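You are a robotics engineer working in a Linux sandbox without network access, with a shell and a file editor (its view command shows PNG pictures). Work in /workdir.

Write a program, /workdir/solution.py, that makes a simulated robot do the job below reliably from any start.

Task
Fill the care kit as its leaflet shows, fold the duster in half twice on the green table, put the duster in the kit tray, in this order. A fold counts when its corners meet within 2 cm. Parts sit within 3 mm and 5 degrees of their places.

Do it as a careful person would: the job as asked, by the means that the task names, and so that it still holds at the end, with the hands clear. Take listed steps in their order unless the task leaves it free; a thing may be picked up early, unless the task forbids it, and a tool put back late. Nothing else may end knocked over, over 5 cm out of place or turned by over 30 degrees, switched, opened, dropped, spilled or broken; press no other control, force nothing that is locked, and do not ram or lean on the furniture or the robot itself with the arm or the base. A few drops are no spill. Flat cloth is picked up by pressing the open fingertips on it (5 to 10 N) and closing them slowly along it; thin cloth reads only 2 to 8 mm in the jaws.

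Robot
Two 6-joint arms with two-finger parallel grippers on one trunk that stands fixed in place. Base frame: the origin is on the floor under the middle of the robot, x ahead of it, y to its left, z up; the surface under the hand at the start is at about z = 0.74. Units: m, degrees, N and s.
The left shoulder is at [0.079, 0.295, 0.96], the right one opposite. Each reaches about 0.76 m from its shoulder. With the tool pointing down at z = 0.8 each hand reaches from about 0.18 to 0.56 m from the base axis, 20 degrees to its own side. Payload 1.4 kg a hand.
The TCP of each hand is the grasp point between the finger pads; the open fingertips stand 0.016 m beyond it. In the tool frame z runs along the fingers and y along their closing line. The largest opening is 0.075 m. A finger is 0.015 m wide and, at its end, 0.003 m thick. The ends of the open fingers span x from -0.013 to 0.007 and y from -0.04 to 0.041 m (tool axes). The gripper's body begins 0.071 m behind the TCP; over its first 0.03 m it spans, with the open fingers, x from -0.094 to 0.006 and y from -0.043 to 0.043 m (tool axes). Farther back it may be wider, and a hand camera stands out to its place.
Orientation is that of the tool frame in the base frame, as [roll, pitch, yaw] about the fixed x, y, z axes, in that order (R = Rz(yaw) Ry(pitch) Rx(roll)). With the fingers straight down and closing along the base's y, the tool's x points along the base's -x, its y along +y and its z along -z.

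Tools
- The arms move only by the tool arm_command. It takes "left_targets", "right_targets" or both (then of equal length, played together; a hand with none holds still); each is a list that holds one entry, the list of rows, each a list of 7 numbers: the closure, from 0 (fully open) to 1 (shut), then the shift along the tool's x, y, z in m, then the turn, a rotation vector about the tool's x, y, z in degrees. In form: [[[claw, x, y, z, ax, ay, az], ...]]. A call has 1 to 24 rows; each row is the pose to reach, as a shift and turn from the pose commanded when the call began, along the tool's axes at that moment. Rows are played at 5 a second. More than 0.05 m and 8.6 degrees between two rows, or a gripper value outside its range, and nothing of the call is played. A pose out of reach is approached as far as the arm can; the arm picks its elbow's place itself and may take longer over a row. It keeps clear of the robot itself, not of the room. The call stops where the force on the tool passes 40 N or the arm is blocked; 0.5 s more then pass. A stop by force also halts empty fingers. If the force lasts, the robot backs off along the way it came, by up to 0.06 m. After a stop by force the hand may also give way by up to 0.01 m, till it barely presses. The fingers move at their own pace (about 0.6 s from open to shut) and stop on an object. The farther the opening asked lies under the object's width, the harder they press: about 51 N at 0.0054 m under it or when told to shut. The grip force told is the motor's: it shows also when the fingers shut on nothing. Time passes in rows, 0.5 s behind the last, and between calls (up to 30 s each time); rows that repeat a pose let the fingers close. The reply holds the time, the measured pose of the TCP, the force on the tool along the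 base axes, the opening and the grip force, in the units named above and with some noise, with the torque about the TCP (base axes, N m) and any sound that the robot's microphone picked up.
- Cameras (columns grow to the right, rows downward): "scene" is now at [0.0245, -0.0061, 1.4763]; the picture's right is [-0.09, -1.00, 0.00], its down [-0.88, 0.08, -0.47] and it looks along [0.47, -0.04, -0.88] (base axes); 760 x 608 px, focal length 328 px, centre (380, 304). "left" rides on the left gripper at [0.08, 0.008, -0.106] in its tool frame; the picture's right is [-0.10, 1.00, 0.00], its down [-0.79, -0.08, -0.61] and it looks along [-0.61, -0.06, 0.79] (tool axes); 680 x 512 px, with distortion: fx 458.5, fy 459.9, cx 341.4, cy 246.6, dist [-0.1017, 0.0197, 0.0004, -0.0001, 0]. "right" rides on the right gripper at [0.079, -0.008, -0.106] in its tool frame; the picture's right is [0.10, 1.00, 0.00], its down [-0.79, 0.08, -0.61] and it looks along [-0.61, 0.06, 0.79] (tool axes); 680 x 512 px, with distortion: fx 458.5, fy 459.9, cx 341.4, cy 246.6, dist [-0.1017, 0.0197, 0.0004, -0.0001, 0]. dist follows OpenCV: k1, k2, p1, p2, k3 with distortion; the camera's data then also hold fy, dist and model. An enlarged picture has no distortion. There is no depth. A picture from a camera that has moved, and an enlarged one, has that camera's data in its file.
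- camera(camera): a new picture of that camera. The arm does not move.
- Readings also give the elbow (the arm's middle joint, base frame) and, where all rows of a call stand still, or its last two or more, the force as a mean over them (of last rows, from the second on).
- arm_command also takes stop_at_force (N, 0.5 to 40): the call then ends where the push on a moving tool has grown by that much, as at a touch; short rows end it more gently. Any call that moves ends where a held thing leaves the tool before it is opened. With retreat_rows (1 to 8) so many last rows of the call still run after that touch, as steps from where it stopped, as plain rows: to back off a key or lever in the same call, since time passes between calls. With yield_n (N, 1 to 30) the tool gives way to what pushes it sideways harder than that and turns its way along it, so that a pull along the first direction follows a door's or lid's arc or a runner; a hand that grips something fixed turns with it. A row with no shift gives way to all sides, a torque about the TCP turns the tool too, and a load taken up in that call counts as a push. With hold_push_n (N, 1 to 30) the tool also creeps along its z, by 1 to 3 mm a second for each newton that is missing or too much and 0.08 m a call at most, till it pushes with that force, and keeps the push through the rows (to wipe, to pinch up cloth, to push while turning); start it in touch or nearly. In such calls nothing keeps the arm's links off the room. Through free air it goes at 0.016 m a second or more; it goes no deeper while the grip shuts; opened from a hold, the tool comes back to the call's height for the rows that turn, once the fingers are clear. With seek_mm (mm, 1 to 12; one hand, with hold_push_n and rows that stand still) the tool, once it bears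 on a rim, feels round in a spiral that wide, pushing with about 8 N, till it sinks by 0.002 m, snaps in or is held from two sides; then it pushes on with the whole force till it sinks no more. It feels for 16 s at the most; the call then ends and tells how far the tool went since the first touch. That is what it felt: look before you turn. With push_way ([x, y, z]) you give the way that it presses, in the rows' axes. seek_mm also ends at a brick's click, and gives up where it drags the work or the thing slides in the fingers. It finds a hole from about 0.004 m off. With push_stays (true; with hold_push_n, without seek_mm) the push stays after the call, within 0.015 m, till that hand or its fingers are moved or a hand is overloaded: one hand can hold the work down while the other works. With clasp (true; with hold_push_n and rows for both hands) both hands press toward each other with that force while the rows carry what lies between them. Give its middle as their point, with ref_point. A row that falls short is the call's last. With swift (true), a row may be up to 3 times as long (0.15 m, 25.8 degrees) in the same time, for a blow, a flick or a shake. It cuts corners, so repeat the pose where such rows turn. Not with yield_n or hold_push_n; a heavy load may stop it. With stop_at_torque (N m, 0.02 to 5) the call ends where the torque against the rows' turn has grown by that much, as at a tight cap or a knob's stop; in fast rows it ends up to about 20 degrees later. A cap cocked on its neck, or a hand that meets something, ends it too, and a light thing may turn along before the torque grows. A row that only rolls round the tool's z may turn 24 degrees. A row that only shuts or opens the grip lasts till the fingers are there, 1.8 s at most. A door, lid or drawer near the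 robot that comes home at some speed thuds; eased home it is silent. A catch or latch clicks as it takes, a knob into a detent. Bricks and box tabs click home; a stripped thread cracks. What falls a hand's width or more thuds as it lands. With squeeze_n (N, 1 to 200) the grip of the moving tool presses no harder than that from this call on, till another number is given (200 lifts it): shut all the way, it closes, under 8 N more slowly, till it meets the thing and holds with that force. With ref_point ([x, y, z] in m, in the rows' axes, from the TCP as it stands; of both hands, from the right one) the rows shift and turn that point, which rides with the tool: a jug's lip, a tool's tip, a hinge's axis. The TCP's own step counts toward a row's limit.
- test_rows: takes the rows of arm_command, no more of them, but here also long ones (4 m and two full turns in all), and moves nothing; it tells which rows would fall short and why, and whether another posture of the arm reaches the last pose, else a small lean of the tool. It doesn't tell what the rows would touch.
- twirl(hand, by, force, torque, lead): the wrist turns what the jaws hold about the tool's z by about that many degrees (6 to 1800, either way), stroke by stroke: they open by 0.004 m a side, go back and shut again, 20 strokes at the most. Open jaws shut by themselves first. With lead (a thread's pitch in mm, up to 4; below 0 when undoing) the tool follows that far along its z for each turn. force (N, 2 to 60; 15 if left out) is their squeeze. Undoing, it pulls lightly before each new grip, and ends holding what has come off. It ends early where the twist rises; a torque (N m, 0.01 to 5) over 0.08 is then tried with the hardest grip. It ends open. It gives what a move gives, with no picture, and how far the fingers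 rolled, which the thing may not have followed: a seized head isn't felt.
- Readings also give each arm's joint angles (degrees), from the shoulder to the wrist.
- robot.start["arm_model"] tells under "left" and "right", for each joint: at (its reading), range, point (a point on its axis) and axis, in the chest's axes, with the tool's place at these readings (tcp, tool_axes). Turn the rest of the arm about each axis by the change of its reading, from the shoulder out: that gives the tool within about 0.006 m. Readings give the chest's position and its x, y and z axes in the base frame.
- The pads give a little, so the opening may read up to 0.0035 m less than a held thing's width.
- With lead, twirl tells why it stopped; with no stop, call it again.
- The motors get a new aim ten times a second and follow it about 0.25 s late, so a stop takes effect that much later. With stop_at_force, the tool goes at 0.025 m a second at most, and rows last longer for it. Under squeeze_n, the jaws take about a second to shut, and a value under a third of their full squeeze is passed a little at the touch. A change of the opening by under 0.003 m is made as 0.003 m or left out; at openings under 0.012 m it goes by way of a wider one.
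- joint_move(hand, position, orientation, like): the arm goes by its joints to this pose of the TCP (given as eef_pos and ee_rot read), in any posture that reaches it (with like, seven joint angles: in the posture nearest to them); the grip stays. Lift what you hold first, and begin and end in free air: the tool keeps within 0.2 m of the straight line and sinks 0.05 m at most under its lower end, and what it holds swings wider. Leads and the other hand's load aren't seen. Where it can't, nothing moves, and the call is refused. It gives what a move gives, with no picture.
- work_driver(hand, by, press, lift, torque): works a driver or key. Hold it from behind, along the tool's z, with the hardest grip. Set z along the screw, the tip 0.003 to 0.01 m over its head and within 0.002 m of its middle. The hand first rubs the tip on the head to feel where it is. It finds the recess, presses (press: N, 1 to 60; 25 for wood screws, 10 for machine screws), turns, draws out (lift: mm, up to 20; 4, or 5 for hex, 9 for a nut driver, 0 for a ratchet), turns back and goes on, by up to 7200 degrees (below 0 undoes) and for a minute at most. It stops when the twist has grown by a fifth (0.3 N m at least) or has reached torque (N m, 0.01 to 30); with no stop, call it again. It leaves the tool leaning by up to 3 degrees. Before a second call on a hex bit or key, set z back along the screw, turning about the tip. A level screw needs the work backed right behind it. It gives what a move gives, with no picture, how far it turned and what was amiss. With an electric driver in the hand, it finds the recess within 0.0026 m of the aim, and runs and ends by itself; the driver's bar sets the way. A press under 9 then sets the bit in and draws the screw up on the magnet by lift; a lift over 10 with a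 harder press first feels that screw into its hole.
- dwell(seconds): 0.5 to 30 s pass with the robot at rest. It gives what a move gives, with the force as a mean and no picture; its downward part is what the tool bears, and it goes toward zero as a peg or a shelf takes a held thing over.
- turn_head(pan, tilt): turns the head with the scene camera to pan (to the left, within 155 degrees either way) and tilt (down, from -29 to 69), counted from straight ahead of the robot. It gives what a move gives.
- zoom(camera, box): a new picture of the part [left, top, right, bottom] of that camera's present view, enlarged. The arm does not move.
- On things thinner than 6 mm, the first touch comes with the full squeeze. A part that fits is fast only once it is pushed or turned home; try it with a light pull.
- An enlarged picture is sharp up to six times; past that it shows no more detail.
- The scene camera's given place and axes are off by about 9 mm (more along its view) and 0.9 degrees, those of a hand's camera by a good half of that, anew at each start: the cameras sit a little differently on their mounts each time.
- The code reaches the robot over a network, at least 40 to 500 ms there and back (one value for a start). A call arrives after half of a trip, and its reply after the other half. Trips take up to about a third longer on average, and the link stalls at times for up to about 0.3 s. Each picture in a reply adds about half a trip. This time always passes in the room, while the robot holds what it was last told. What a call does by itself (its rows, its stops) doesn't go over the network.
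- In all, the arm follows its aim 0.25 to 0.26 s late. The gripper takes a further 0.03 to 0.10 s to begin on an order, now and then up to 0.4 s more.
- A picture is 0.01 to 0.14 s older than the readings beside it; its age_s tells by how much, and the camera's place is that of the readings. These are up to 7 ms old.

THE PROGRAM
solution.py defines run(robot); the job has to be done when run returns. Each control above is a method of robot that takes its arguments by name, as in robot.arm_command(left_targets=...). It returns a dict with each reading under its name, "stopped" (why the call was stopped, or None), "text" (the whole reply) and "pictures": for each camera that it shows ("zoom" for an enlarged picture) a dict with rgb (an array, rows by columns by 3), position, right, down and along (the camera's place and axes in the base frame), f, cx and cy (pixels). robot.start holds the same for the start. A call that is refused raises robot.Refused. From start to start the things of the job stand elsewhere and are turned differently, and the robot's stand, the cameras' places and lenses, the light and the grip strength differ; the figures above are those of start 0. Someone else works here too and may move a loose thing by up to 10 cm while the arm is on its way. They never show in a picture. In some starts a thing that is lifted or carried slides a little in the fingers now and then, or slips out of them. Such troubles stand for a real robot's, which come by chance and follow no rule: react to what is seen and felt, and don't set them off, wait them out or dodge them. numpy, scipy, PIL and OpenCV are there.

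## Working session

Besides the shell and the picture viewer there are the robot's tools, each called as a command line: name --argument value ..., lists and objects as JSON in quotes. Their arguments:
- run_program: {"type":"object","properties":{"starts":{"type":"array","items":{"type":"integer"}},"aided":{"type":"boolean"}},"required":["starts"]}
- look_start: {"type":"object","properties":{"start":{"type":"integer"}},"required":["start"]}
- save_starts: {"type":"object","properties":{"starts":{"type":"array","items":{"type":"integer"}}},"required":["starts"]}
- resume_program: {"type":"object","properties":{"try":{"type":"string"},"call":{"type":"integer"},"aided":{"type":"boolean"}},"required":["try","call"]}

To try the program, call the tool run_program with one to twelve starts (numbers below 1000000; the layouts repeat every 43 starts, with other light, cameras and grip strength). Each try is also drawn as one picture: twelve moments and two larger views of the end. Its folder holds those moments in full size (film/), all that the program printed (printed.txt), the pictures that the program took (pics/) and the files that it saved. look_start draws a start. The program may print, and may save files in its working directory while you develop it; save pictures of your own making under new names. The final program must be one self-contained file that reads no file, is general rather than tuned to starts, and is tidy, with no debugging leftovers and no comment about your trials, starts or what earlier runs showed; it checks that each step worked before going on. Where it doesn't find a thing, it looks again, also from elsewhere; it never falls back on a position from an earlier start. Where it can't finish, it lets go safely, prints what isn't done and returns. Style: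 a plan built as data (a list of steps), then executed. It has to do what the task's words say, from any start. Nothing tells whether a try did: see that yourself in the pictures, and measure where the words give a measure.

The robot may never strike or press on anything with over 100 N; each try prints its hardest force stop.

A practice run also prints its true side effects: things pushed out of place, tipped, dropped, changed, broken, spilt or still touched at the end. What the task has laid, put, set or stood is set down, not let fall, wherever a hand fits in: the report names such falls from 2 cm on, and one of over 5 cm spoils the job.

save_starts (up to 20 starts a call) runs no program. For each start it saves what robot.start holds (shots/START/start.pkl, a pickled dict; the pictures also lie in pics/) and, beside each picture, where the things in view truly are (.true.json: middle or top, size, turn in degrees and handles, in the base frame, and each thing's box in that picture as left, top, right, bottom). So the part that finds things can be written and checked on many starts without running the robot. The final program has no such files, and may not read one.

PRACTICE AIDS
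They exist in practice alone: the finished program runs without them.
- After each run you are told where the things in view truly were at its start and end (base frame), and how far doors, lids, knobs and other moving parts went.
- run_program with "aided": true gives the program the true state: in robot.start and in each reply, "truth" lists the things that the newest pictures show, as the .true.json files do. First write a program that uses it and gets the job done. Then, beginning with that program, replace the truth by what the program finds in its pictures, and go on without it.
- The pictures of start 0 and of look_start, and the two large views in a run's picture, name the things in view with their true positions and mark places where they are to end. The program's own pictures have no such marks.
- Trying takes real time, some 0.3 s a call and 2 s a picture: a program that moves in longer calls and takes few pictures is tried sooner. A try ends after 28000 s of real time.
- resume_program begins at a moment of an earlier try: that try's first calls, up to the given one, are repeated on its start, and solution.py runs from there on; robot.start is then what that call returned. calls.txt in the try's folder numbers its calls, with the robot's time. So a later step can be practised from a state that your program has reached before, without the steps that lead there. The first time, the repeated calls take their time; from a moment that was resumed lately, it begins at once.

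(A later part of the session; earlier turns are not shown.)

```bash
cd /workdir && cat dev/ya.py dev/yb.py dev/yg.py dev/yh.py dev/y1.py
```

```text
import os
TIP=np.array([.005,0,.016]); XX=np.array([1.,0,0]); Y=np.array([0,1.,0])
def dirv(b): return about_z(b)[:,0]
def spread(C): return mm(max(norm(p-q) for p in C for q in C))
def ready(robot):
    s=layout(robot); path=f'/workdir/dev/cal/{s}.pkl'
    if os.path.exists(path):
        c=restore(robot,path); c.left.opening=c.right.opening=WIDEST; c.park(c.left); c.park(c.right); c.call('turn_head',pan=0,tilt=HEAD_TILT)
        c.rim=(np.array([[*LAY[s][:2],.74]]),None)
    else:
        c=setup(robot); dump(c,path[:-4])
    c.x0=c.table[0]-.308; return c,s
def pairs(tag,C): print(' ',tag,'SPREAD',spread(C),'far T-B',mm(C[2]-C[1])[:2],'held T-B',mm(C[3]-C[0])[:2],'held-far',mm((C[0]+C[3]-C[1]-C[2])/2)[:2])
CAM=box_points((.068,-.028,-.137),(.108,.028,-.097),.02); BODY=box_points((-.094,-.066,-.101),(.006,.066,-.071),.02); WR=box_points((-.075,-.035,-.2),(-.01,.035,-.1),.03)
def room(a,p):
    pts=p.outward(np.vstack([CAM,BODY,WR])); return min(a.leeway(p),np.maximum(pts[:,0]-.165,pts[:,2]-.84).min()+.002,pts[:,2].min()-.735)
def facing(c,m,u,half,lean,tilt,spare=.012):
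    """u points left; tilt>0: tips point outward."""
    best=None
    for t in sorted(np.arange(tilt-48,tilt+49,3.),key=lambda t:abs(t-tilt)):
        if abs(t)>45: continue
        T=turned(-u*np.radians(t)); P={a:placing(TIP,m+u*half*a.side,T@attitude(bearing(-u*a.side),lean)) for a in c.arms}
        r=min(room(a,p) for a,p in P.items())
        if best is None or r>best[0]: best=r,t,P
        if r>spare: break
    c.info.append((round(best[1]),round(best[0]*1e3))); return best[2]
def level(c,m,u,half,lean):
    P={}
    for a in c.arms:
        opts=[(l,t,placing(TIP,m+u*half*a.side,attitude(bearing(-u*a.side)+t*a.side,l))) for _,l,t in sorted((l-lean+1.3*abs(t),l,t) for l in range(lean,35,3) for t in range(-20,36,5))]
        l,t,P[a]=next((o for o in opts if room(a,o[2])>.012),None) or max(opts,key=lambda o:room(a,o[2])); c.info.append(('L',l,t))
    return P
def follow(c,W,**k): return c.move({a:[P[a] for P in W] for a in W[0]},limp=True,**k)
def down(c,arms): return np.mean([a.reading.axes.T@-UP for a in arms],0).tolist()
def gather(c,poses,w,force,out=0.,u=Y,step=0.,inward=XX):
    """step: how much higher the finger on the `inward` side stands."""
    arms=list(poses); c.grip(arms,w); tip=lambda x:np.arcsin(step/max(x,.02)); ax=np.cross(inward,UP)
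    poses={a:p.turned_about(p.outward(TIP),turned(ax*tip(w))).shifted(UP*step/2) for a,p in poses.items()}
    for a,p in poses.items(): c.travel(a,p.shifted(-p.axes[:,2]*.04),height=.84)
    low={a:p.shifted(UP*.007) for a,p in poses.items()}
    c.move({a:[p] for a,p in low.items()},step=.01); c.settle(low)
    n=min(14,int(w/.0032)); ws=[w]*8+list(np.linspace(w,0,n+1)[1:])+[0]*2
    c.play({a:[(a.reading.turned_about(a.reading.outward(TIP),turned(ax*(tip(x)-tip(w)))).shifted(u*a.side*out*min(1,i/8)),x) for i,x in enumerate(ws)] for a in arms},limp=True,hold_push_n=force,push_way=down(c,arms))
    print(' shut',[mm(a.pose.outward(TIP)-p.outward(TIP)) for a,p in poses.items()],[a.width for a in arms],c.stopped and c.stopped[:60]); return {a:a.pose.outward(TIP) for a in arms}
def note(c,tag): open('tags.txt','a').write(f"{tag} {c.robot.pics}\n")
def peek(c,a,tag,box=(170,90,510,345)): c.from_hand(a,box); note(c,tag)
def clear(c,arms):
    if len(arms)>1:
        d=unit(flat(c.left.pose.at-c.right.pose.at))
        c.move({a:[a.drawn_in(a.pose.shifted(UP*.03+d*a.side*.03+[0,.05*a.side,0]))] for a in arms})
    for a in sorted(arms,key=lambda a:a.pose.at[0]): c.park(a)
def let_go(c,arms,way,w=.022):
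    c.grip(arms,w,4,limp=True)
    c.move({a:[a.drawn_in(a.pose.shifted(-a.pose.axes[:,2]*d+way*e)) for d,e in((.012,.003),(.05,.006))] for a in arms},step=.008,limp=True)
def fold1(c,inset=.025,lean=16,pull=.004,drag=.04,tilt=30,z=.008):
    c.survey_duster(); K=duster_corners(c.rim); C=cloth(c,'start'); c.info=[]
    u=unit(flat(K[0]+K[3]-K[1]-K[2])); M=at_height(K.mean(0),TABLE_Z); half=norm(K[0]+K[3]-K[1]-K[2])/4-inset
    end=np.array([np.clip(.35,c.x0+.05,c.x0+.13),max(0,c.table[1]+.045),TABLE_Z+z]); top=end+XX*(.17+drag)+UP*(.175-z)
    P=level(c,M,u,half,lean); gather(c,P,.037,6); half+=pull; assert min(a.width for a in c.arms)>.001
    W=[{a:p.shifted(UP*.03) for a,p in P.items()},facing(c,(M+UP*.175)*.7+top*.3,u,half,lean,0),facing(c,top,Y,half,lean,12)]; follow(c,W,step=.02)
    W=[facing(c,m,Y,half,lean,t) for m,t in (((top+end+XX*.02)/2-UP*drag*.2,tilt*.6),(end+XX*.02+UP*.006,tilt),(end,tilt))]; follow(c,W,step=.012)
    print(' plan',c.info); let_go(c,c.arms,-XX); clear(c,c.arms)
    C=cloth(c,'fold1',end+XX*.08); print('GAPS',mm(C[3]-C[0])[:2],mm(C[2]-C[1])[:2])
def rect(c):
    c.survey_duster(); K=duster_corners(c.rim)
    if norm(K[0]-K[1])<norm(K[1]-K[2]): K=np.roll(K,1,0)
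    return at_height(K.mean(0),TABLE_Z),unit(flat(K[1]+K[2]-K[0]-K[3])),K
def spin(c,offset=-15,r=.10,force=3,stretch=.002,rows=22,gy=.0):
    M,u,K=rect(c); u=u*np.sign(-u[1]); h=bearing(u); G=np.array([np.clip(.43,c.x0+.18,c.x0+.225),max(0.,c.table[1]+gy),TABLE_Z])
    def at(k): return {a:M+(G-M)*[min(1,1.5*k),np.clip(2*k-1,0,1),0]-a.side*dirv(h*(1-k)+offset)*(r+stretch*k) for a in c.arms}
    def path(k):
        P={}
        for a,p in at(k).items():
            head=.45*a.heading_to(p)-.55*90*a.side
            P[a]=next((q for q in (placing(TIP,p,attitude(head-(head-a.heading_to(p))*max(0,l-34)/14,l)) for l in range(22,45)) if a.reaches(q,.015)),placing(TIP,p,attitude(a.heading_to(p),44)))
        return P
    P=path(0); c.grip(c.arms,0)
    print(' spinplan',[[(round(a.leeway(p)*1e3),round(np.degrees(np.arccos(-p.axes[2,2])))) for a,p in path(k).items()] for k in(0,.5,1)])
    for a,p in P.items(): c.travel(a,p.shifted(UP*.03),height=.84)
    c.move({a:[p.shifted(UP*.006)] for a,p in P.items()},step=.01); pw=down(c,c.arms)
    c.grip(list(P),0,7,hold_push_n=force,push_way=pw); dz={a:(a.pose.outward(TIP)-P[a].outward(TIP))[2] for a in P}
    W=[path(k) for k in np.linspace(0,1,rows+1)[1:]]; W+=W[-1:]*2
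    c.play({a:[(a.aim(w[a].shifted(UP*dz[a])),0) for w in W] for a in P},limp=True,hold_push_n=force,push_way=pw)
    print(' spun',c.stopped,mm(list(dz.values())),[mm(a.pose.outward(TIP)-W[-1][a].outward(TIP)) for a in P])
    c.move({a:[a.pose.shifted(UP*.04)] for a in P},step=.01); clear(c,list(P))
    C=cloth(c,'turned',G); print('GAPS',mm(C[3]-C[0])[:2],mm(C[2]-C[1])[:2],'angle',round(bearing(C[1]+C[2]-C[0]-C[3])),'len',mm(norm(C[1]-C[0]))); return C
def near_end(c):
    c.survey_duster(); K=duster_corners(c.rim); K=K[np.argsort(K[:,0])]; near=K[:2][np.argsort(K[:2,1])]; far=K[2:][np.argsort(K[2:,1])]
    n=unit(flat(far.mean(0)-near.mean(0))); return at_height(near[0],TABLE_Z),at_height(near[1],TABLE_Z),n,np.cross(UP,n)
def flip(c,C,a0=-.002,w=.039,force=12,ia=.013,ic=.022,lean=28,pull=.003,tilt=-25,grip=.042,zl=.012,zs=.014,wo=.05,static=1,out=.004,side=.005,step=.0015):
    R,Lf=c.right,c.left; Cl,O,n,u=near_end(c); d=a0+w/2; c.info=[]
    ats={R:Cl+n*(d-.002)+u*ic,Lf:O+n*(d-.003)-u*ia}; M=(ats[R]+ats[Lf])/2; half=norm(ats[R]-ats[Lf])/2; v=unit(ats[Lf]-ats[R])
    got=gather(c,level(c,M,v,half,lean),w,force,out,u,step,n); half+=pull; peek(c,Lf,'jaws')
    D=cloth(c,'pinched',M+n*.1,.22); print(' gath',mm((D-C)@n)); M=at_height((got[R]+got[Lf])/2,TABLE_Z); assert min(a.width for a in c.arms)>.001
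    F=max(c.x0+.195,.43); B=np.array([F-.178,M[1],TABLE_Z+.17])
    follow(c,[facing(c,M+UP*.025,u,half,lean,5),facing(c,(M+B)/2+UP*.01,u,half,lean,15),facing(c,B,Y,half,lean,15)],step=.015)
    D=cloth(c,'dragged',B+[.18,0,-.17],.18); pairs('dragged',D)
    far=at_height(D[[1,2]].mean(0),TABLE_Z); n=unit(flat(far-B)-Y*(half+side)); u=np.cross(UP,n); E=far-u*(half+side)-n*grip; mid=E-n*.03; print(' F',mm(F),mm(far[:2]),'dir',round(bearing(n)))
    P=lambda x,z,t:facing(c,E+n*x+UP*z,u,half,lean,t)
    Q=P(0,zl,tilt); t=c.info[-1][0]; follow(c,[P(-.12,.135,5),P(-.075,.075,tilt*.7),P(-.04,.03,tilt),P(-.015,zl+.004,tilt),Q],step=.012); c.settle(Q,.002,1)
    D=cloth(c,'laid',mid,.14); pairs('laid',D); print(' far moved',mm(D[[1,2]].mean(0)-far)[:2]); peek(c,Lf,'h1')
    cl=n*np.cos(np.radians(t))+UP*np.sin(np.radians(t)); sh=-cl*wo/2*static+UP*(abs(cl[2])*wo/2*(1-abs(static)))
    c.play({a:[(a.aim(p.shifted(sh*k)),wo*k) for k in (.15,.3,.5,.75,1,1,1)] for a,p in Q.items()},limp=True); pairs('open',cloth(c,'open',mid,.14)); peek(c,Lf,'h2')
    x=sh@n-wo/2*cl@n
    def low(x,t):
        P(x+wo/2,zs,t); t=c.info.pop()[0]; return P(x+wo/2*np.cos(np.radians(t)),zs+wo/2*abs(np.sin(np.radians(t))),t)
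    follow(c,[low(x+.004,0),low(.01,10),low(.04,15)],step=.008); peek(c,Lf,'h3')
    c.move({a:[a.drawn_in(a.pose.shifted(UP*.04))] for a in c.arms},step=.02,limp=True); print(' plan',c.info)
    clear(c,c.arms); C=cloth(c,'fold2',mid,.14); pairs('END',C); print(' far moved',mm(C[[1,2]].mean(0)-far)[:2]); return C
def ends(rim,M,u,band=.022):
    d=rim[0]-M; near=abs(d@np.cross(UP,u))<band; t=d@u
    return t[near&(t<0)].max(),t[near&(t>0)].min()
def stow(c,C,w=.05,force=10,frac=.55,a0=-.008,tilt=30,step=.005):
    R=c.right; c.survey_duster(); K=duster_corners(c.rim); mid=at_height(K.mean(0),TABLE_Z); e=unit(flat(K[2]-K[1])); u=np.cross(UP,e)
    E=at_height(K[1]+(K[2]-K[1])*frac,TABLE_Z); t0,t1=ends(c.rim,E+u*.08,u); E=E+u*(.08+t0)
    def pose(p,h,t=0):
        Q=[placing(TIP,p,turned(dirv(h)*np.radians(t))@attitude(h,l)) for l in range(0,45,3)]; return next((q for q in Q if R.reaches(q,.015)),Q[-1])
    h=bearing(e); got=gather(c,{R:pose(E+u*(a0+w/2),h)},w,force,step=step,inward=u)[R]; D=cloth(c,'gripped',mid,.14); print(' moved',mm((D-C)@u)); peek(c,R,'edge')
    tray=np.array([c.table[0]-.146,c.table[1]-.266,.745]); L=.13; end=tray+[(frac-.5)*.16,-.065,.010]; H=.766+.175; top=at_height(end+Y*(L+.025),H)
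    W=[pose(at_height(got+u*.01,.78),h),pose(at_height(got+u*.06,.85),h),pose(at_height(got+u*.09,H),h),pose(top,0)]
    V=[pose(at_height(top,.745+L+.015),0,5),pose(at_height(end+Y*(L*.5+.012),.745+L*.5),0,tilt*.6),pose(end+Y*.015+UP*.006,0,tilt),pose(end,0,tilt)]
    print(' room',[round(R.leeway(p)*1e3) for p in W+V]); c.move({R:W},step=.012,limp=True); c.call('dwell',seconds=.5); D=cloth(c,'hang',tray+Y*.08+UP*.1,.18); print(' hang',mm(D-D.mean(0)))
    c.move({R:V},step=.008,limp=True); pairs('put',cloth(c,'put',tray,.16))
    let_go(c,[R],-Y,.03); c.park(R); C=cloth(c,'final',tray,.16); pairs('TRAY',C)
CLAMP=np.array([-.003,0,.016])
def edge_axes(d,theta,cam):
    z=d*np.sin(np.radians(theta))-UP*np.cos(np.radians(theta)); x=np.cross(UP,d); x=x*np.sign(x@cam); return np.stack([x,np.cross(z,x),z],1)
def iron(c,m,n,u,half,lean=28,force=3,wo=.075,static=1.,rows=14):
    P=level(c,m,u,half,lean); c.grip(c.arms,0)
    c.move({a:[a.pose.raised_to(.775),p.shifted(UP*.035),p.shifted(UP*.011)] for a,p in P.items()},step=.012); c.settle({a:p.shifted(UP*.011) for a,p in P.items()},.002,1)
    ws=[0]*7+list(np.linspace(0,wo,rows+1)[1:])+[wo]*2
    c.play({a:[(a.reading.shifted(n*x/2*static),x) for x in ws] for a in c.arms},limp=True,hold_push_n=force,push_way=down(c,c.arms))
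    print(' ironed',[mm(a.pose.outward(TIP)-p.outward(TIP)) for a,p in P.items()],c.stopped); peek(c,c.left,'ir',(100,40,580,400))
    c.move({a:[a.drawn_in(a.pose.shifted(UP*.04))] for a in c.arms},step=.01,limp=True)
def gather(c,poses,w,force,out=0.,u=Y,step={},inward=XX):
    arms=list(poses); c.grip(arms,w); tip=lambda a,x:np.arcsin(step.get(a,0)/max(x,.02)); ax=np.cross(inward,UP)
    poses={a:p.turned_about(p.outward(TIP),turned(ax*tip(a,w))).shifted(UP*step.get(a,0)/2) for a,p in poses.items()}
    for a,p in poses.items(): c.travel(a,p.shifted(-p.axes[:,2]*.04),height=.84)
    low={a:p.shifted(UP*.007) for a,p in poses.items()}
    c.move({a:[p] for a,p in low.items()},step=.01); c.settle(low)
    n=min(14,int(w/.0032)); ws=[w]*8+list(np.linspace(w,0,n+1)[1:])+[0]*2
    c.play({a:[(a.reading.turned_about(a.reading.outward(TIP),turned(ax*(tip(a,x)-tip(a,w)))).shifted(u*a.side*out*min(1,i/8)),x) for i,x in enumerate(ws)] for a in arms},limp=True,hold_push_n=force,push_way=down(c,arms))
    print(' shut',[mm(a.pose.outward(TIP)-p.outward(TIP)) for a,p in poses.items()],[a.width for a in arms],c.stopped and c.stopped[:60]); return {a:a.pose.outward(TIP) for a in arms}
def pin(c,a,at,lean=32,force=3,far=False):
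    c.grip([a],0); Q=next((q for q in (placing(TIP,at,attitude(-90*a.side+t*a.side,lean)) for t in range(0,60,10)) if a.reaches(q,.012)))
    if far: c.travel(a,Q.shifted(UP*.03),height=.84)
    c.move({a:[Q.shifted(UP*.03),Q.shifted(UP*.011)]},step=.012,limp=True); c.grip([a],0,7,hold_push_n=force,push_way=down(c,[a]),limp=True)
def lift(c,a,by): c.move({a:[a.drawn_in(a.pose.shifted(np.array(by)))]},step=.01,limp=True)
def flip(c,C,a0=-.004,w=.041,force=12,ia=.013,ic=.022,lean=28,pull=0,tilt=-25,grip=.036,zl=.012,out=.008,side=.016,wo=.03,fwd=.008,st=.0005,back=.025,wide=.004,**I):
    R,Lf=c.right,c.left; Cl,O,n,u=near_end(c); d=a0+w/2; c.info=[]
    ats={R:Cl+n*(d-.002)+u*ic,Lf:O+n*(d-.003)-u*ia}; M=(ats[R]+ats[Lf])/2; half=norm(ats[R]-ats[Lf])/2; v=unit(ats[Lf]-ats[R])
    got=gather(c,level(c,M,v,half,lean),w,force,out,u,{Lf:st},n); half=norm(got[R]-got[Lf])/2+pull; peek(c,Lf,'jaws')
    D=cloth(c,'pinched',M+n*.1,.22); print(' gath',mm((D-C)@n),'half',mm(half),'corner-tip',mm((D[[0,3]]-got[Lf])@u)); M=at_height((got[R]+got[Lf])/2,TABLE_Z); assert .001<min(a.width for a in c.arms)<.01
    F=max(c.x0+.2,.46); B=np.array([F-.178,M[1],TABLE_Z+.17])
    follow(c,[facing(c,M+UP*.025,u,half,lean,5),facing(c,(M+B)/2+UP*.01,u,half,lean,15),facing(c,B,Y,half,lean,15)],step=.015)
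    D=cloth(c,'dragged',B+[.18,0,-.17],.18); pairs('dragged',D)
    far=at_height(D[[1,2]].mean(0),TABLE_Z); n=unit(flat(far-B)-Y*(half+side)); u=np.cross(UP,n); E=far-u*(half+side)-n*grip; mid=E-n*.03; print(' F',mm(F),mm(far[:2]),'dir',round(bearing(n)))
    P=lambda x,z,t:facing(c,E+n*x+UP*z,u,half,lean,t)
    def st(tag): D=cloth(c,'_'+tag,mid,.14); pairs(tag,D); print('      far moved',mm(D[[1,2]].mean(0)-far)[:2],'z',mm(D[[0,3],2]-.74))
    Q=P(0,zl,tilt); follow(c,[P(-.12,.135,5),P(-.075,.075,tilt*.7),P(-.04,.03,tilt),P(-.015,zl+.004,tilt),Q],step=.012); c.settle(Q,.002,1)
    st('laid'); c.grip(c.arms,wo,6,limp=True); c.move({a:[a.drawn_in(a.pose.shifted(UP*.035+n*fwd))] for a in c.arms},step=.008,limp=True); st('open')
    iron(c,E-n*back,n,u,half+wide,**I); print(' plan',c.info); clear(c,c.arms); st('END'); return cloth(c,'fold2',mid,.14)
def stow(c,C,theta=45,w=.05,reach=.028,gap=0.,extra=.015,frac=.5,tl=40,need=.12):
    R,Lf=c.right,c.left
    def edge():
        c.survey_duster(); K=duster_corners(c.rim); mid=at_height(K.mean(0),TABLE_Z); e=unit(flat(K[2]+K[3]-K[1]-K[0])); u=np.cross(UP,e)
        E=mid+e*(frac-.5)*.16; t0,t1=ends(c.rim,E,u); return mid,e,u,E+u*t0
    mid,e,u,E=edge(); more=c.table[1]-.148+need-E[1]
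    if more>.005:
        pin(c,Lf,E+u*.125,30,far=True); n=int(more/.005)+1
        c.play({Lf:[(Lf.reading.shifted(Y*(more+.004)*min(1,k/n)),0) for k in range(1,n+3)]},limp=True,hold_push_n=3,push_way=down(c,[Lf])); lift(c,Lf,UP*.04); c.park(Lf)
        D=cloth(c,'slid',mid+Y*more,.14); pairs('slid',D); print('  by',mm(more),mm((D-C).mean(0))[:2]); C=D; mid,e,u,E=edge()
    pin(c,Lf,E+u*.115,35,far=True)
    c.grip([R],w); th=np.radians(theta); A=edge_axes(u,theta,-XX)
    P=placing(CLAMP,at_height(E+u*(reach+w/2*np.cos(th)),TABLE_Z+gap+(w/2+.0035)*np.sin(th)),A); out=P.shifted(-u*(reach+.012))
    c.travel(R,out.shifted(UP*.035),height=.84); c.move({R:[out.shifted(UP*.003)]},step=.02); c.settle({R:out},tries=2)
    c.move({R:[P,P]},step=.006); print(' in',mm(R.pose.at-P.at),c.stopped and c.stopped[:40],round(room(R,out)*1e3),'wall',mm(E[1]-c.table[1]+.148)); peek(c,R,'s1',(130,60,550,376))
    G=placing(CLAMP,at_height(E+u*(reach+.002),TABLE_Z+.006),A); c.play({R:[(R.aim(P.toward(G,k)),w*(1-k)) for k in np.linspace(0,1,9)[1:]]+[(R.aim(G),0)]*2},limp=True)
    lift(c,Lf,UP*.04+Y*.02); c.park(Lf)
    D=cloth(c,'scooped',mid,.14); print(' w',R.width,'moved',mm((D-C).mean(0))[:2]); pairs('scooped',D); peek(c,R,'s2',(130,60,550,376))
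    tray=np.array([c.table[0]-.146,c.table[1]-.266,.745]); here=G.outward(CLAMP); L=.16-reach; end=tray+[(frac-.5)*.16,-.078+reach,.008]; H=.766+L+.025
    def pose(p,t):
        Q=[placing(CLAMP,p,turned(Y*np.radians(-l))@edge_axes(Y,k,-XX)) for _,k,l in sorted((k-t+2*l,k,l) for k in range(int(t),61,4) for l in range(0,31,5))]
        return next((q for q in Q if R.reaches(q,.012)),Q[0])
    top=at_height(end+Y*(L+extra),H)
    W=[pose(at_height(here+Y*.012,.785),40),pose(at_height(here+Y*.035,.84),25),pose(at_height(here+Y*.04,H),10),pose(top,10)]
    V=[pose(at_height(top,.745+L+.004),10),pose(at_height(end+Y*(L*.5+.012),.745+L*.5),25),pose(end+Y*.015+UP*.006,tl-2),pose(end,tl)]
    print(' room',[(round(room(R,p)*1e3),round(np.degrees(np.arcsin(p.axes[1,2]))),round(np.degrees(np.arcsin(p.axes[0,2])))) for p in W+V]); c.move({R:W},step=.012,limp=True); c.call('dwell',seconds=.5); D=cloth(c,'hang',tray+Y*.08+UP*.1,.18); print('  air',mm(D-D.mean(0)))
    c.move({R:V},step=.008,limp=True); pairs('put',cloth(c,'put',tray,.16))
    cl=R.pose.axes[:,1]*np.sign(R.pose.axes[2,1]); P=R.pose.shifted(cl*.03*.35)
    c.play({R:[(R.aim(R.pose.toward(P,k)),.03*k) for k in(.33,.66,1,1)]},limp=True)
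    c.move({R:[P.shifted(-Y*d+UP*e) for d,e in((.018,.003),(.036,.016),(.045,.05))]},step=.006,limp=True)
    c.park(R); C=cloth(c,'final',tray,.16); pairs('TRAY',C); print(' at',mm(C.mean(0)-tray))
def cloth(c,tag,at=None,w=.25):
    T=shot(c,c.rim[0].mean(0) if at is None else at,w); t=[t for t in T if t['name']=='duster'][0]; C=to_map(c,t['own_corners']); c.top=round((t['top_z']-.74)*1e3)
    open('tags.txt','a').write(f"{tag.replace(' ','_')} {c.robot.pics}\n")
    if tag[0]!='_': print(tag,(C*1e3-[0,0,740]).round().astype(int).tolist(),'top',c.top)
    return C
def ints(v): return str((np.asarray(v)*1e3).round().astype(int).tolist()).replace(' ','')
def state(c,tag,at,w=.15):
    D=cloth(c,'_'+tag,at,w); print(' ',tag,'top',c.top,'S',spread(D),ints((D-D.mean(0))[:,:2 if np.ptp(D[:,2])<.004 else 3])); return D
def spin(c,way=1,offset=15,r=.10,force=3,stretch=.002,rows=22,gy=.015):
    M,u,K=rect(c); u=u*np.sign(-u[1]*way); h=bearing(u); G=np.array([np.clip(.43,c.x0+.18,c.x0+.225),max(0.,c.table[1]+gy),TABLE_Z])
    def at(k): return {a:M+(G-M)*[min(1,1.5*k),np.clip(2*k-1,0,1),0]-way*a.side*dirv(h*(1-k)-offset*way)*(r+stretch*k) for a in c.arms}
    def path(k):
        P={}
        for a,p in at(k).items():
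            head=.45*a.heading_to(p)-.55*90*a.side
            P[a]=next((q for q in (placing(TIP,p,attitude(head-(head-a.heading_to(p))*max(0,l-34)/14,l)) for l in range(22,45)) if a.reaches(q,.015)),placing(TIP,p,attitude(a.heading_to(p),44)))
        return P
    P=path(0); c.grip(c.arms,0)
    for a,p in P.items(): c.travel(a,p.shifted(UP*.03),height=.84)
    c.move({a:[p.shifted(UP*.006)] for a,p in P.items()},step=.01); pw=down(c,c.arms)
    c.grip(list(P),0,7,hold_push_n=force,push_way=pw); dz={a:(a.pose.outward(TIP)-P[a].outward(TIP))[2] for a in P}
    W=[path(k) for k in np.linspace(0,1,rows+1)[1:]]; W+=W[-1:]*2
    c.play({a:[(a.aim(w[a].shifted(UP*dz[a])),0) for w in W] for a in P},limp=True,hold_push_n=force,push_way=pw)
    c.move({a:[a.pose.shifted(UP*.04)] for a in P},step=.01); clear(c,list(P))
    C=cloth(c,'_turned',G); print('spun',c.stopped,'GAPS',ints((C[3]-C[0])[:2]),ints((C[2]-C[1])[:2]),'angle',round(bearing(way*(C[1]+C[2]-C[0]-C[3])))); return C
def pinch(c,poses,ws,force):
    for a,p in poses.items(): c.grip([a],ws[a]); c.travel(a,p.shifted(-p.axes[:,2]*.04),height=.84)
    low={a:p.shifted(UP*.007) for a,p in poses.items()}
    c.move({a:[p] for a,p in low.items()},step=.01); c.settle(low); rows={}
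    for a,w in ws.items():
        n=min(14,int(w/.0032)); rows[a]=[(a.reading,x) for x in [w]*(22-n)+list(np.linspace(w,0,n+1)[1:])+[0]*2]
    c.play(rows,limp=True,hold_push_n=force,push_way=down(c,list(poses)))
    print(' shut',[ints(a.pose.outward(TIP)-p.outward(TIP)) for a,p in poses.items()],[a.width for a in poses],c.stopped and c.stopped[:60]); return {a:a.pose.outward(TIP) for a in poses}
def sloppy(c,C,wc=.037,wo=.075,force=9,ic=.022,io=.018,lean=29,drag=.04,tilt=30,z=.008,pull=.002):
    R,Lf=c.right,c.left; c.info=[]; c.survey_duster()
    n=unit(flat(C[0]+C[3]-C[1]-C[2])); u=np.cross(UP,n); M=at_height(C.mean(0)+u*.08,TABLE_Z); t0,t1=ends(c.rim,M,u,.035); t0+=io; t1-=ic; M=M+u*(t0+t1)/2; half=(t1-t0)/2
    got=pinch(c,level(c,M,u,half,lean),{Lf:wc,R:wo},force); D=cloth(c,'_pinched',M,.2); print(' gath',ints(abs((D-C)@n)))
    half=norm(got[R]-got[Lf])/2+pull; M=at_height((got[R]+got[Lf])/2,TABLE_Z)
    end=np.array([max(.36,c.x0+.07),M[1],TABLE_Z+z]); top=end+XX*(.165+drag)+UP*(.175-z)
    follow(c,[{a:a.pose.shifted(UP*.03) for a in c.arms},facing(c,(M+UP*.175)*.7+top*.3,u,half,lean,0),facing(c,top,Y,half,lean,12)],step=.02)
    follow(c,[facing(c,m,Y,half,lean,t) for m,t in (((top+end+XX*.02)/2-UP*drag*.2,tilt*.6),(end+XX*.02+UP*.006,tilt),(end,tilt))],step=.012)
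    let_go(c,c.arms,-XX); clear(c,c.arms); return state(c,'sloppy',end+XX*.06)
def square(c):
    c.survey_duster(); K=duster_corners(c.rim); return at_height(K.mean(0),TABLE_Z),K
def twist(c,a,M,G,by,force=3):
    c.grip([a],WIDEST); n=int(max(abs(by)/5,norm(G-M)/.006,4))
    W=[leaning(a,TIP,M+(G-M)*k,by*(k-.5),most=44) for k in np.linspace(0,1,n+1)]
    W=[leaning(a,TIP,M+(G-M)*k,by*(k-.5)+a.heading_to(M)-a.heading_to(M+(G-M)*k),most=44) for k in np.linspace(0,1,n+1)]
    c.travel(a,W[0].shifted(UP*.04),height=.84); c.move({a:[W[0].shifted(UP*.009)]},step=.008); pw=down(c,[a])
    c.grip([a],WIDEST,7,hold_push_n=force,push_way=pw); dz=(a.pose.outward(TIP)-M)[2]
    c.play({a:[(a.aim(w.shifted(UP*dz)),WIDEST) for w in W[1:]+W[-1:]*2]},limp=True,hold_push_n=force,push_way=pw)
    c.move({a:[a.pose.shifted(UP*.045)]},step=.01); c.park(a)
def near_edge(c):
    M,K=square(c); d=c.rim[0]-M; pts=c.rim[0][(d[:,0]<-.03)&(abs(d[:,1]+.01)<.05)]; k=np.polyfit(pts[:,1],pts[:,0],1); u=unit(np.array([k[0],1,0])); n=np.cross(u,UP)
    E=np.array([np.polyval(k,M[1]),M[1],TABLE_Z]); t0,t1=ends(c.rim,E+n*.02,u,.012); return E+u*t0,u,n,t1-t0,M
def rehang(c,C,reach=.026,w=.05,tilt=50,ib=.024,sep=.105,rise=.06,leans=(34,34),gap=.001,pinned=True,drag=.03,H=.172,pull=.001,again=True):
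    R,Lf=c.right,c.left; O,u,n,L,M=near_edge(c); print('  edge',ints(O[:2]),round(bearing(u))-90,mm(L)); c.info=[]; half=sep/2; E=O+u*(ib+half)
    Q=pair(c,E+n*reach+UP*gap,u,half,leans,tilt,lower=w); G=pair(c,E+n*(reach+.002)+UP*.006,u,half,leans,c.info[-1][1])
    def enter(a,Q,G):
        O=Q.shifted(-n*(reach+.014)); c.grip([a],w,limp=True); c.travel(a,O.shifted(UP*.04),height=.84)
        c.move({a:[O.shifted(UP*.003)]},step=.02,limp=True); c.settle({a:O},tries=2); peek(c,a,'at'+a.name[0],(130,60,550,376))
        c.move({a:[Q,Q]},step=.006,limp=True); print(' in',ints(a.pose.at-Q.at),c.stopped and c.stopped[:50]); peek(c,a,'in'+a.name[0],(130,60,550,376))
        shut_on(c,[a],{a:Q},{a:G},w); peek(c,a,'on'+a.name[0],(130,60,550,376))
    if pinned: pin(c,Lf,O+n*.04+u*.135,32,far=True)
    enter(R,Q[R],G[R])
    if pinned: lift(c,Lf,UP*.04+Y*.05)
    sag=.135-np.sqrt(.135**2-rise**2); c.move({R:[G[R].shifted(UP*rise/2+(u+n*.5)*sag/4),G[R].shifted(UP*rise+(u+n*.5)*sag)]},step=.01,limp=True); state(c,'ramp',M)
    enter(Lf,Q[Lf].shifted(u*sag*.25),G[Lf].shifted(u*sag*.25+UP*.006)); state(c,'held',M); print('  ',[a.width for a in c.arms],c.info)
    M=E+n*reach; half+=pull; P=lambda m,t:pair(c,m,Y,half,leans,t); k=XX
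    def hang(M,end,tag,first):
        c.info=[]; top=at_height(end+k*(.145+drag),TABLE_Z+H)
        follow(c,[P(at_height(M+n*.015,first),40),P(at_height(M+n*.05,.84),25),P(at_height(M+n*.09,.74+H),8),P(top,8)],step=.015); c.call('dwell',seconds=.5)
        state(c,'hang'+tag,top-UP*.08,.2)
        follow(c,[P((top+end+k*.02)/2-UP*drag*.2,27),P(end+k*.02+UP*.006,40),P(end,45)],step=.012); state(c,'laid'+tag,end+k*.06)
    end=np.array([max(.37,c.x0+.08),M[1],TABLE_Z+.008]); hang(M,end,'1',.74+rise)
    if again: hang(end,end,'2',.775)
    Q={a:a.pose for a in c.arms}; w=.036; O={a:p.shifted(p.axes[:,1]*np.sign(p.axes[2,1])*w*.42) for a,p in Q.items()}
    c.play({a:[(a.aim(Q[a].toward(O[a],s)),w*s) for s in(.25,.5,.75,1,1)] for a in Q},limp=True); state(c,'open',end+k*.06)
    c.move({a:[a.drawn_in(p.shifted(-XX*d+UP*e)) for d,e in((.02,.002),(.04,.006),(.05,.04))] for a,p in O.items()},step=.008,limp=True)
    clear(c,c.arms); return state(c,'END',end+k*.06)
def fold2(c,C,S={},**o):
    C=sloppy(c,C,**S); M,K=square(c); G=np.array([max(.44,c.x0+.14),M[1],TABLE_Z]); twist(c,c.left,M,G,92); C=state(c,'twisted',G)
    a=bearing(near_edge(c)[1])-90; print('  off by',round(a))
    if abs(a)>7: M,K=square(c); twist(c,c.left,M,G,-a*1.1); C=state(c,'twisted',G)
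    rehang(c,C,**o)
def end_pinch(c,C,a0=-.004,w=.041,force=12,ia=.013,ic=.022,lean=28,out=.008,st=.0005,static=0.):
    R,Lf=c.right,c.left; Cl,O,n,u=near_end(c); d=a0+w/2; c.info=[]
    ats={R:Cl+n*(d-.002)+u*ic,Lf:O+n*(d-.003)-u*ia}; M=(ats[R]+ats[Lf])/2; half=norm(ats[R]-ats[Lf])/2; v=unit(ats[Lf]-ats[R])
    got=gather(c,level(c,M,v,half,lean),w,force,out,u,{Lf:st},n); half=norm(got[R]-got[Lf])/2; peek(c,Lf,'jaws')
    D=cloth(c,'_pinched',M+n*.1,.22); print(' gath',ints((D-C)@n),'half',mm(half)); assert .001<min(a.width for a in c.arms)<.012
    return at_height((got[R]+got[Lf])/2,TABLE_Z),u,half,a0+w
def slay(c,C,P={},drag=.03,tilt=0,zl=.010,wo=.04,more=.015,pull=.001,lean=28,back=None,static=1.,side=.013):
    M,u,half,g=end_pinch(c,C,**P); half+=pull; L=.323-g+.002; c.info=[]; xf=max(.30,c.x0+.03); y=M[1]; back=g-.006 if back is None else back
    F=lambda x,z,t,y=y,u=Y:facing(c,np.array([x,y,TABLE_Z+z]),u,half,lean,t)
    follow(c,[facing(c,M+UP*.03,u,half,lean,0),F(M[0]+.02,.15,0),F(M[0]+.06,.25,0),F(max(xf,.36),L+.02,0),F(xf-drag,L+.02,0)],step=.02); c.call('dwell',seconds=1)
    D=cloth(c,'_hang',np.array([xf,y,.85]),.25); print('  hang',ints(D-[xf-drag,y,TABLE_Z+L+.02]))
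    run=.16+more
    follow(c,[F(xf-drag*.6,L+.002,0),F(xf+.03,L-.03,5),F(xf+run*.6,L-run*.6,12),F(xf+run+.012,L-run+.005,20)],step=.012)
    D=cloth(c,'_half',np.array([xf+.08,y,.74]),.2); print('  half free',ints(D[[1,2]]-[xf,y+half+side,.74]))
    E=D[[1,2]].mean(0); T=E+[back,-half-side,0]; k=np.array([xf+run,y]); v=unit(np.r_[T[:2]-k,0]); v=Y
    follow(c,[F((xf+run+T[0])/2+.01,(L-run)*.6,tilt*.5+8,(y+T[1])/2),F(T[0]+.02,zl+.018,tilt,T[1]),F(T[0],zl,tilt,T[1])],step=.012); Q=F(T[0],zl,tilt,T[1]); c.settle(Q,.002,1); t=c.info[-1][0]
    mid=E+[.07,-.08,0]; state(c,'placed',mid); print('  plan',c.info); peek(c,c.left,'h1')
    cl=XX*np.cos(np.radians(t))+UP*np.sin(np.radians(t)); sh=-cl*wo/2*static*(t<=0)+UP*abs(cl[2])*wo/2*(t>0)
    c.play({a:[(a.aim(p.shifted(sh*k)),wo*k) for k in (.15,.3,.5,.75,1,1,1)] for a,p in Q.items()},limp=True); state(c,'open',mid); peek(c,c.left,'h2')
    c.move({a:[a.drawn_in(a.pose.shifted(UP*.04-XX*.005))] for a in c.arms},step=.008,limp=True); peek(c,c.left,'h3'); clear(c,c.arms); return state(c,'END',mid)
def experiment(robot):
    c,s=ready(robot); fold1(c); C=spin(c,1)
    W=dict(a0=.003,w=.056,force=15,st=0)
    J={0:{},10:dict(tilt=-25),14:dict(tilt=-12,zl=.016,drag=.015),28:dict(P=W),29:dict(P=W,tilt=-25,drag=.05),8:dict(P=dict(a0=.002,w=.047,force=16,st=0),tilt=-12,wo=.055)}[s]; print('VAR',J)
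    slay(c,C,**J)
```

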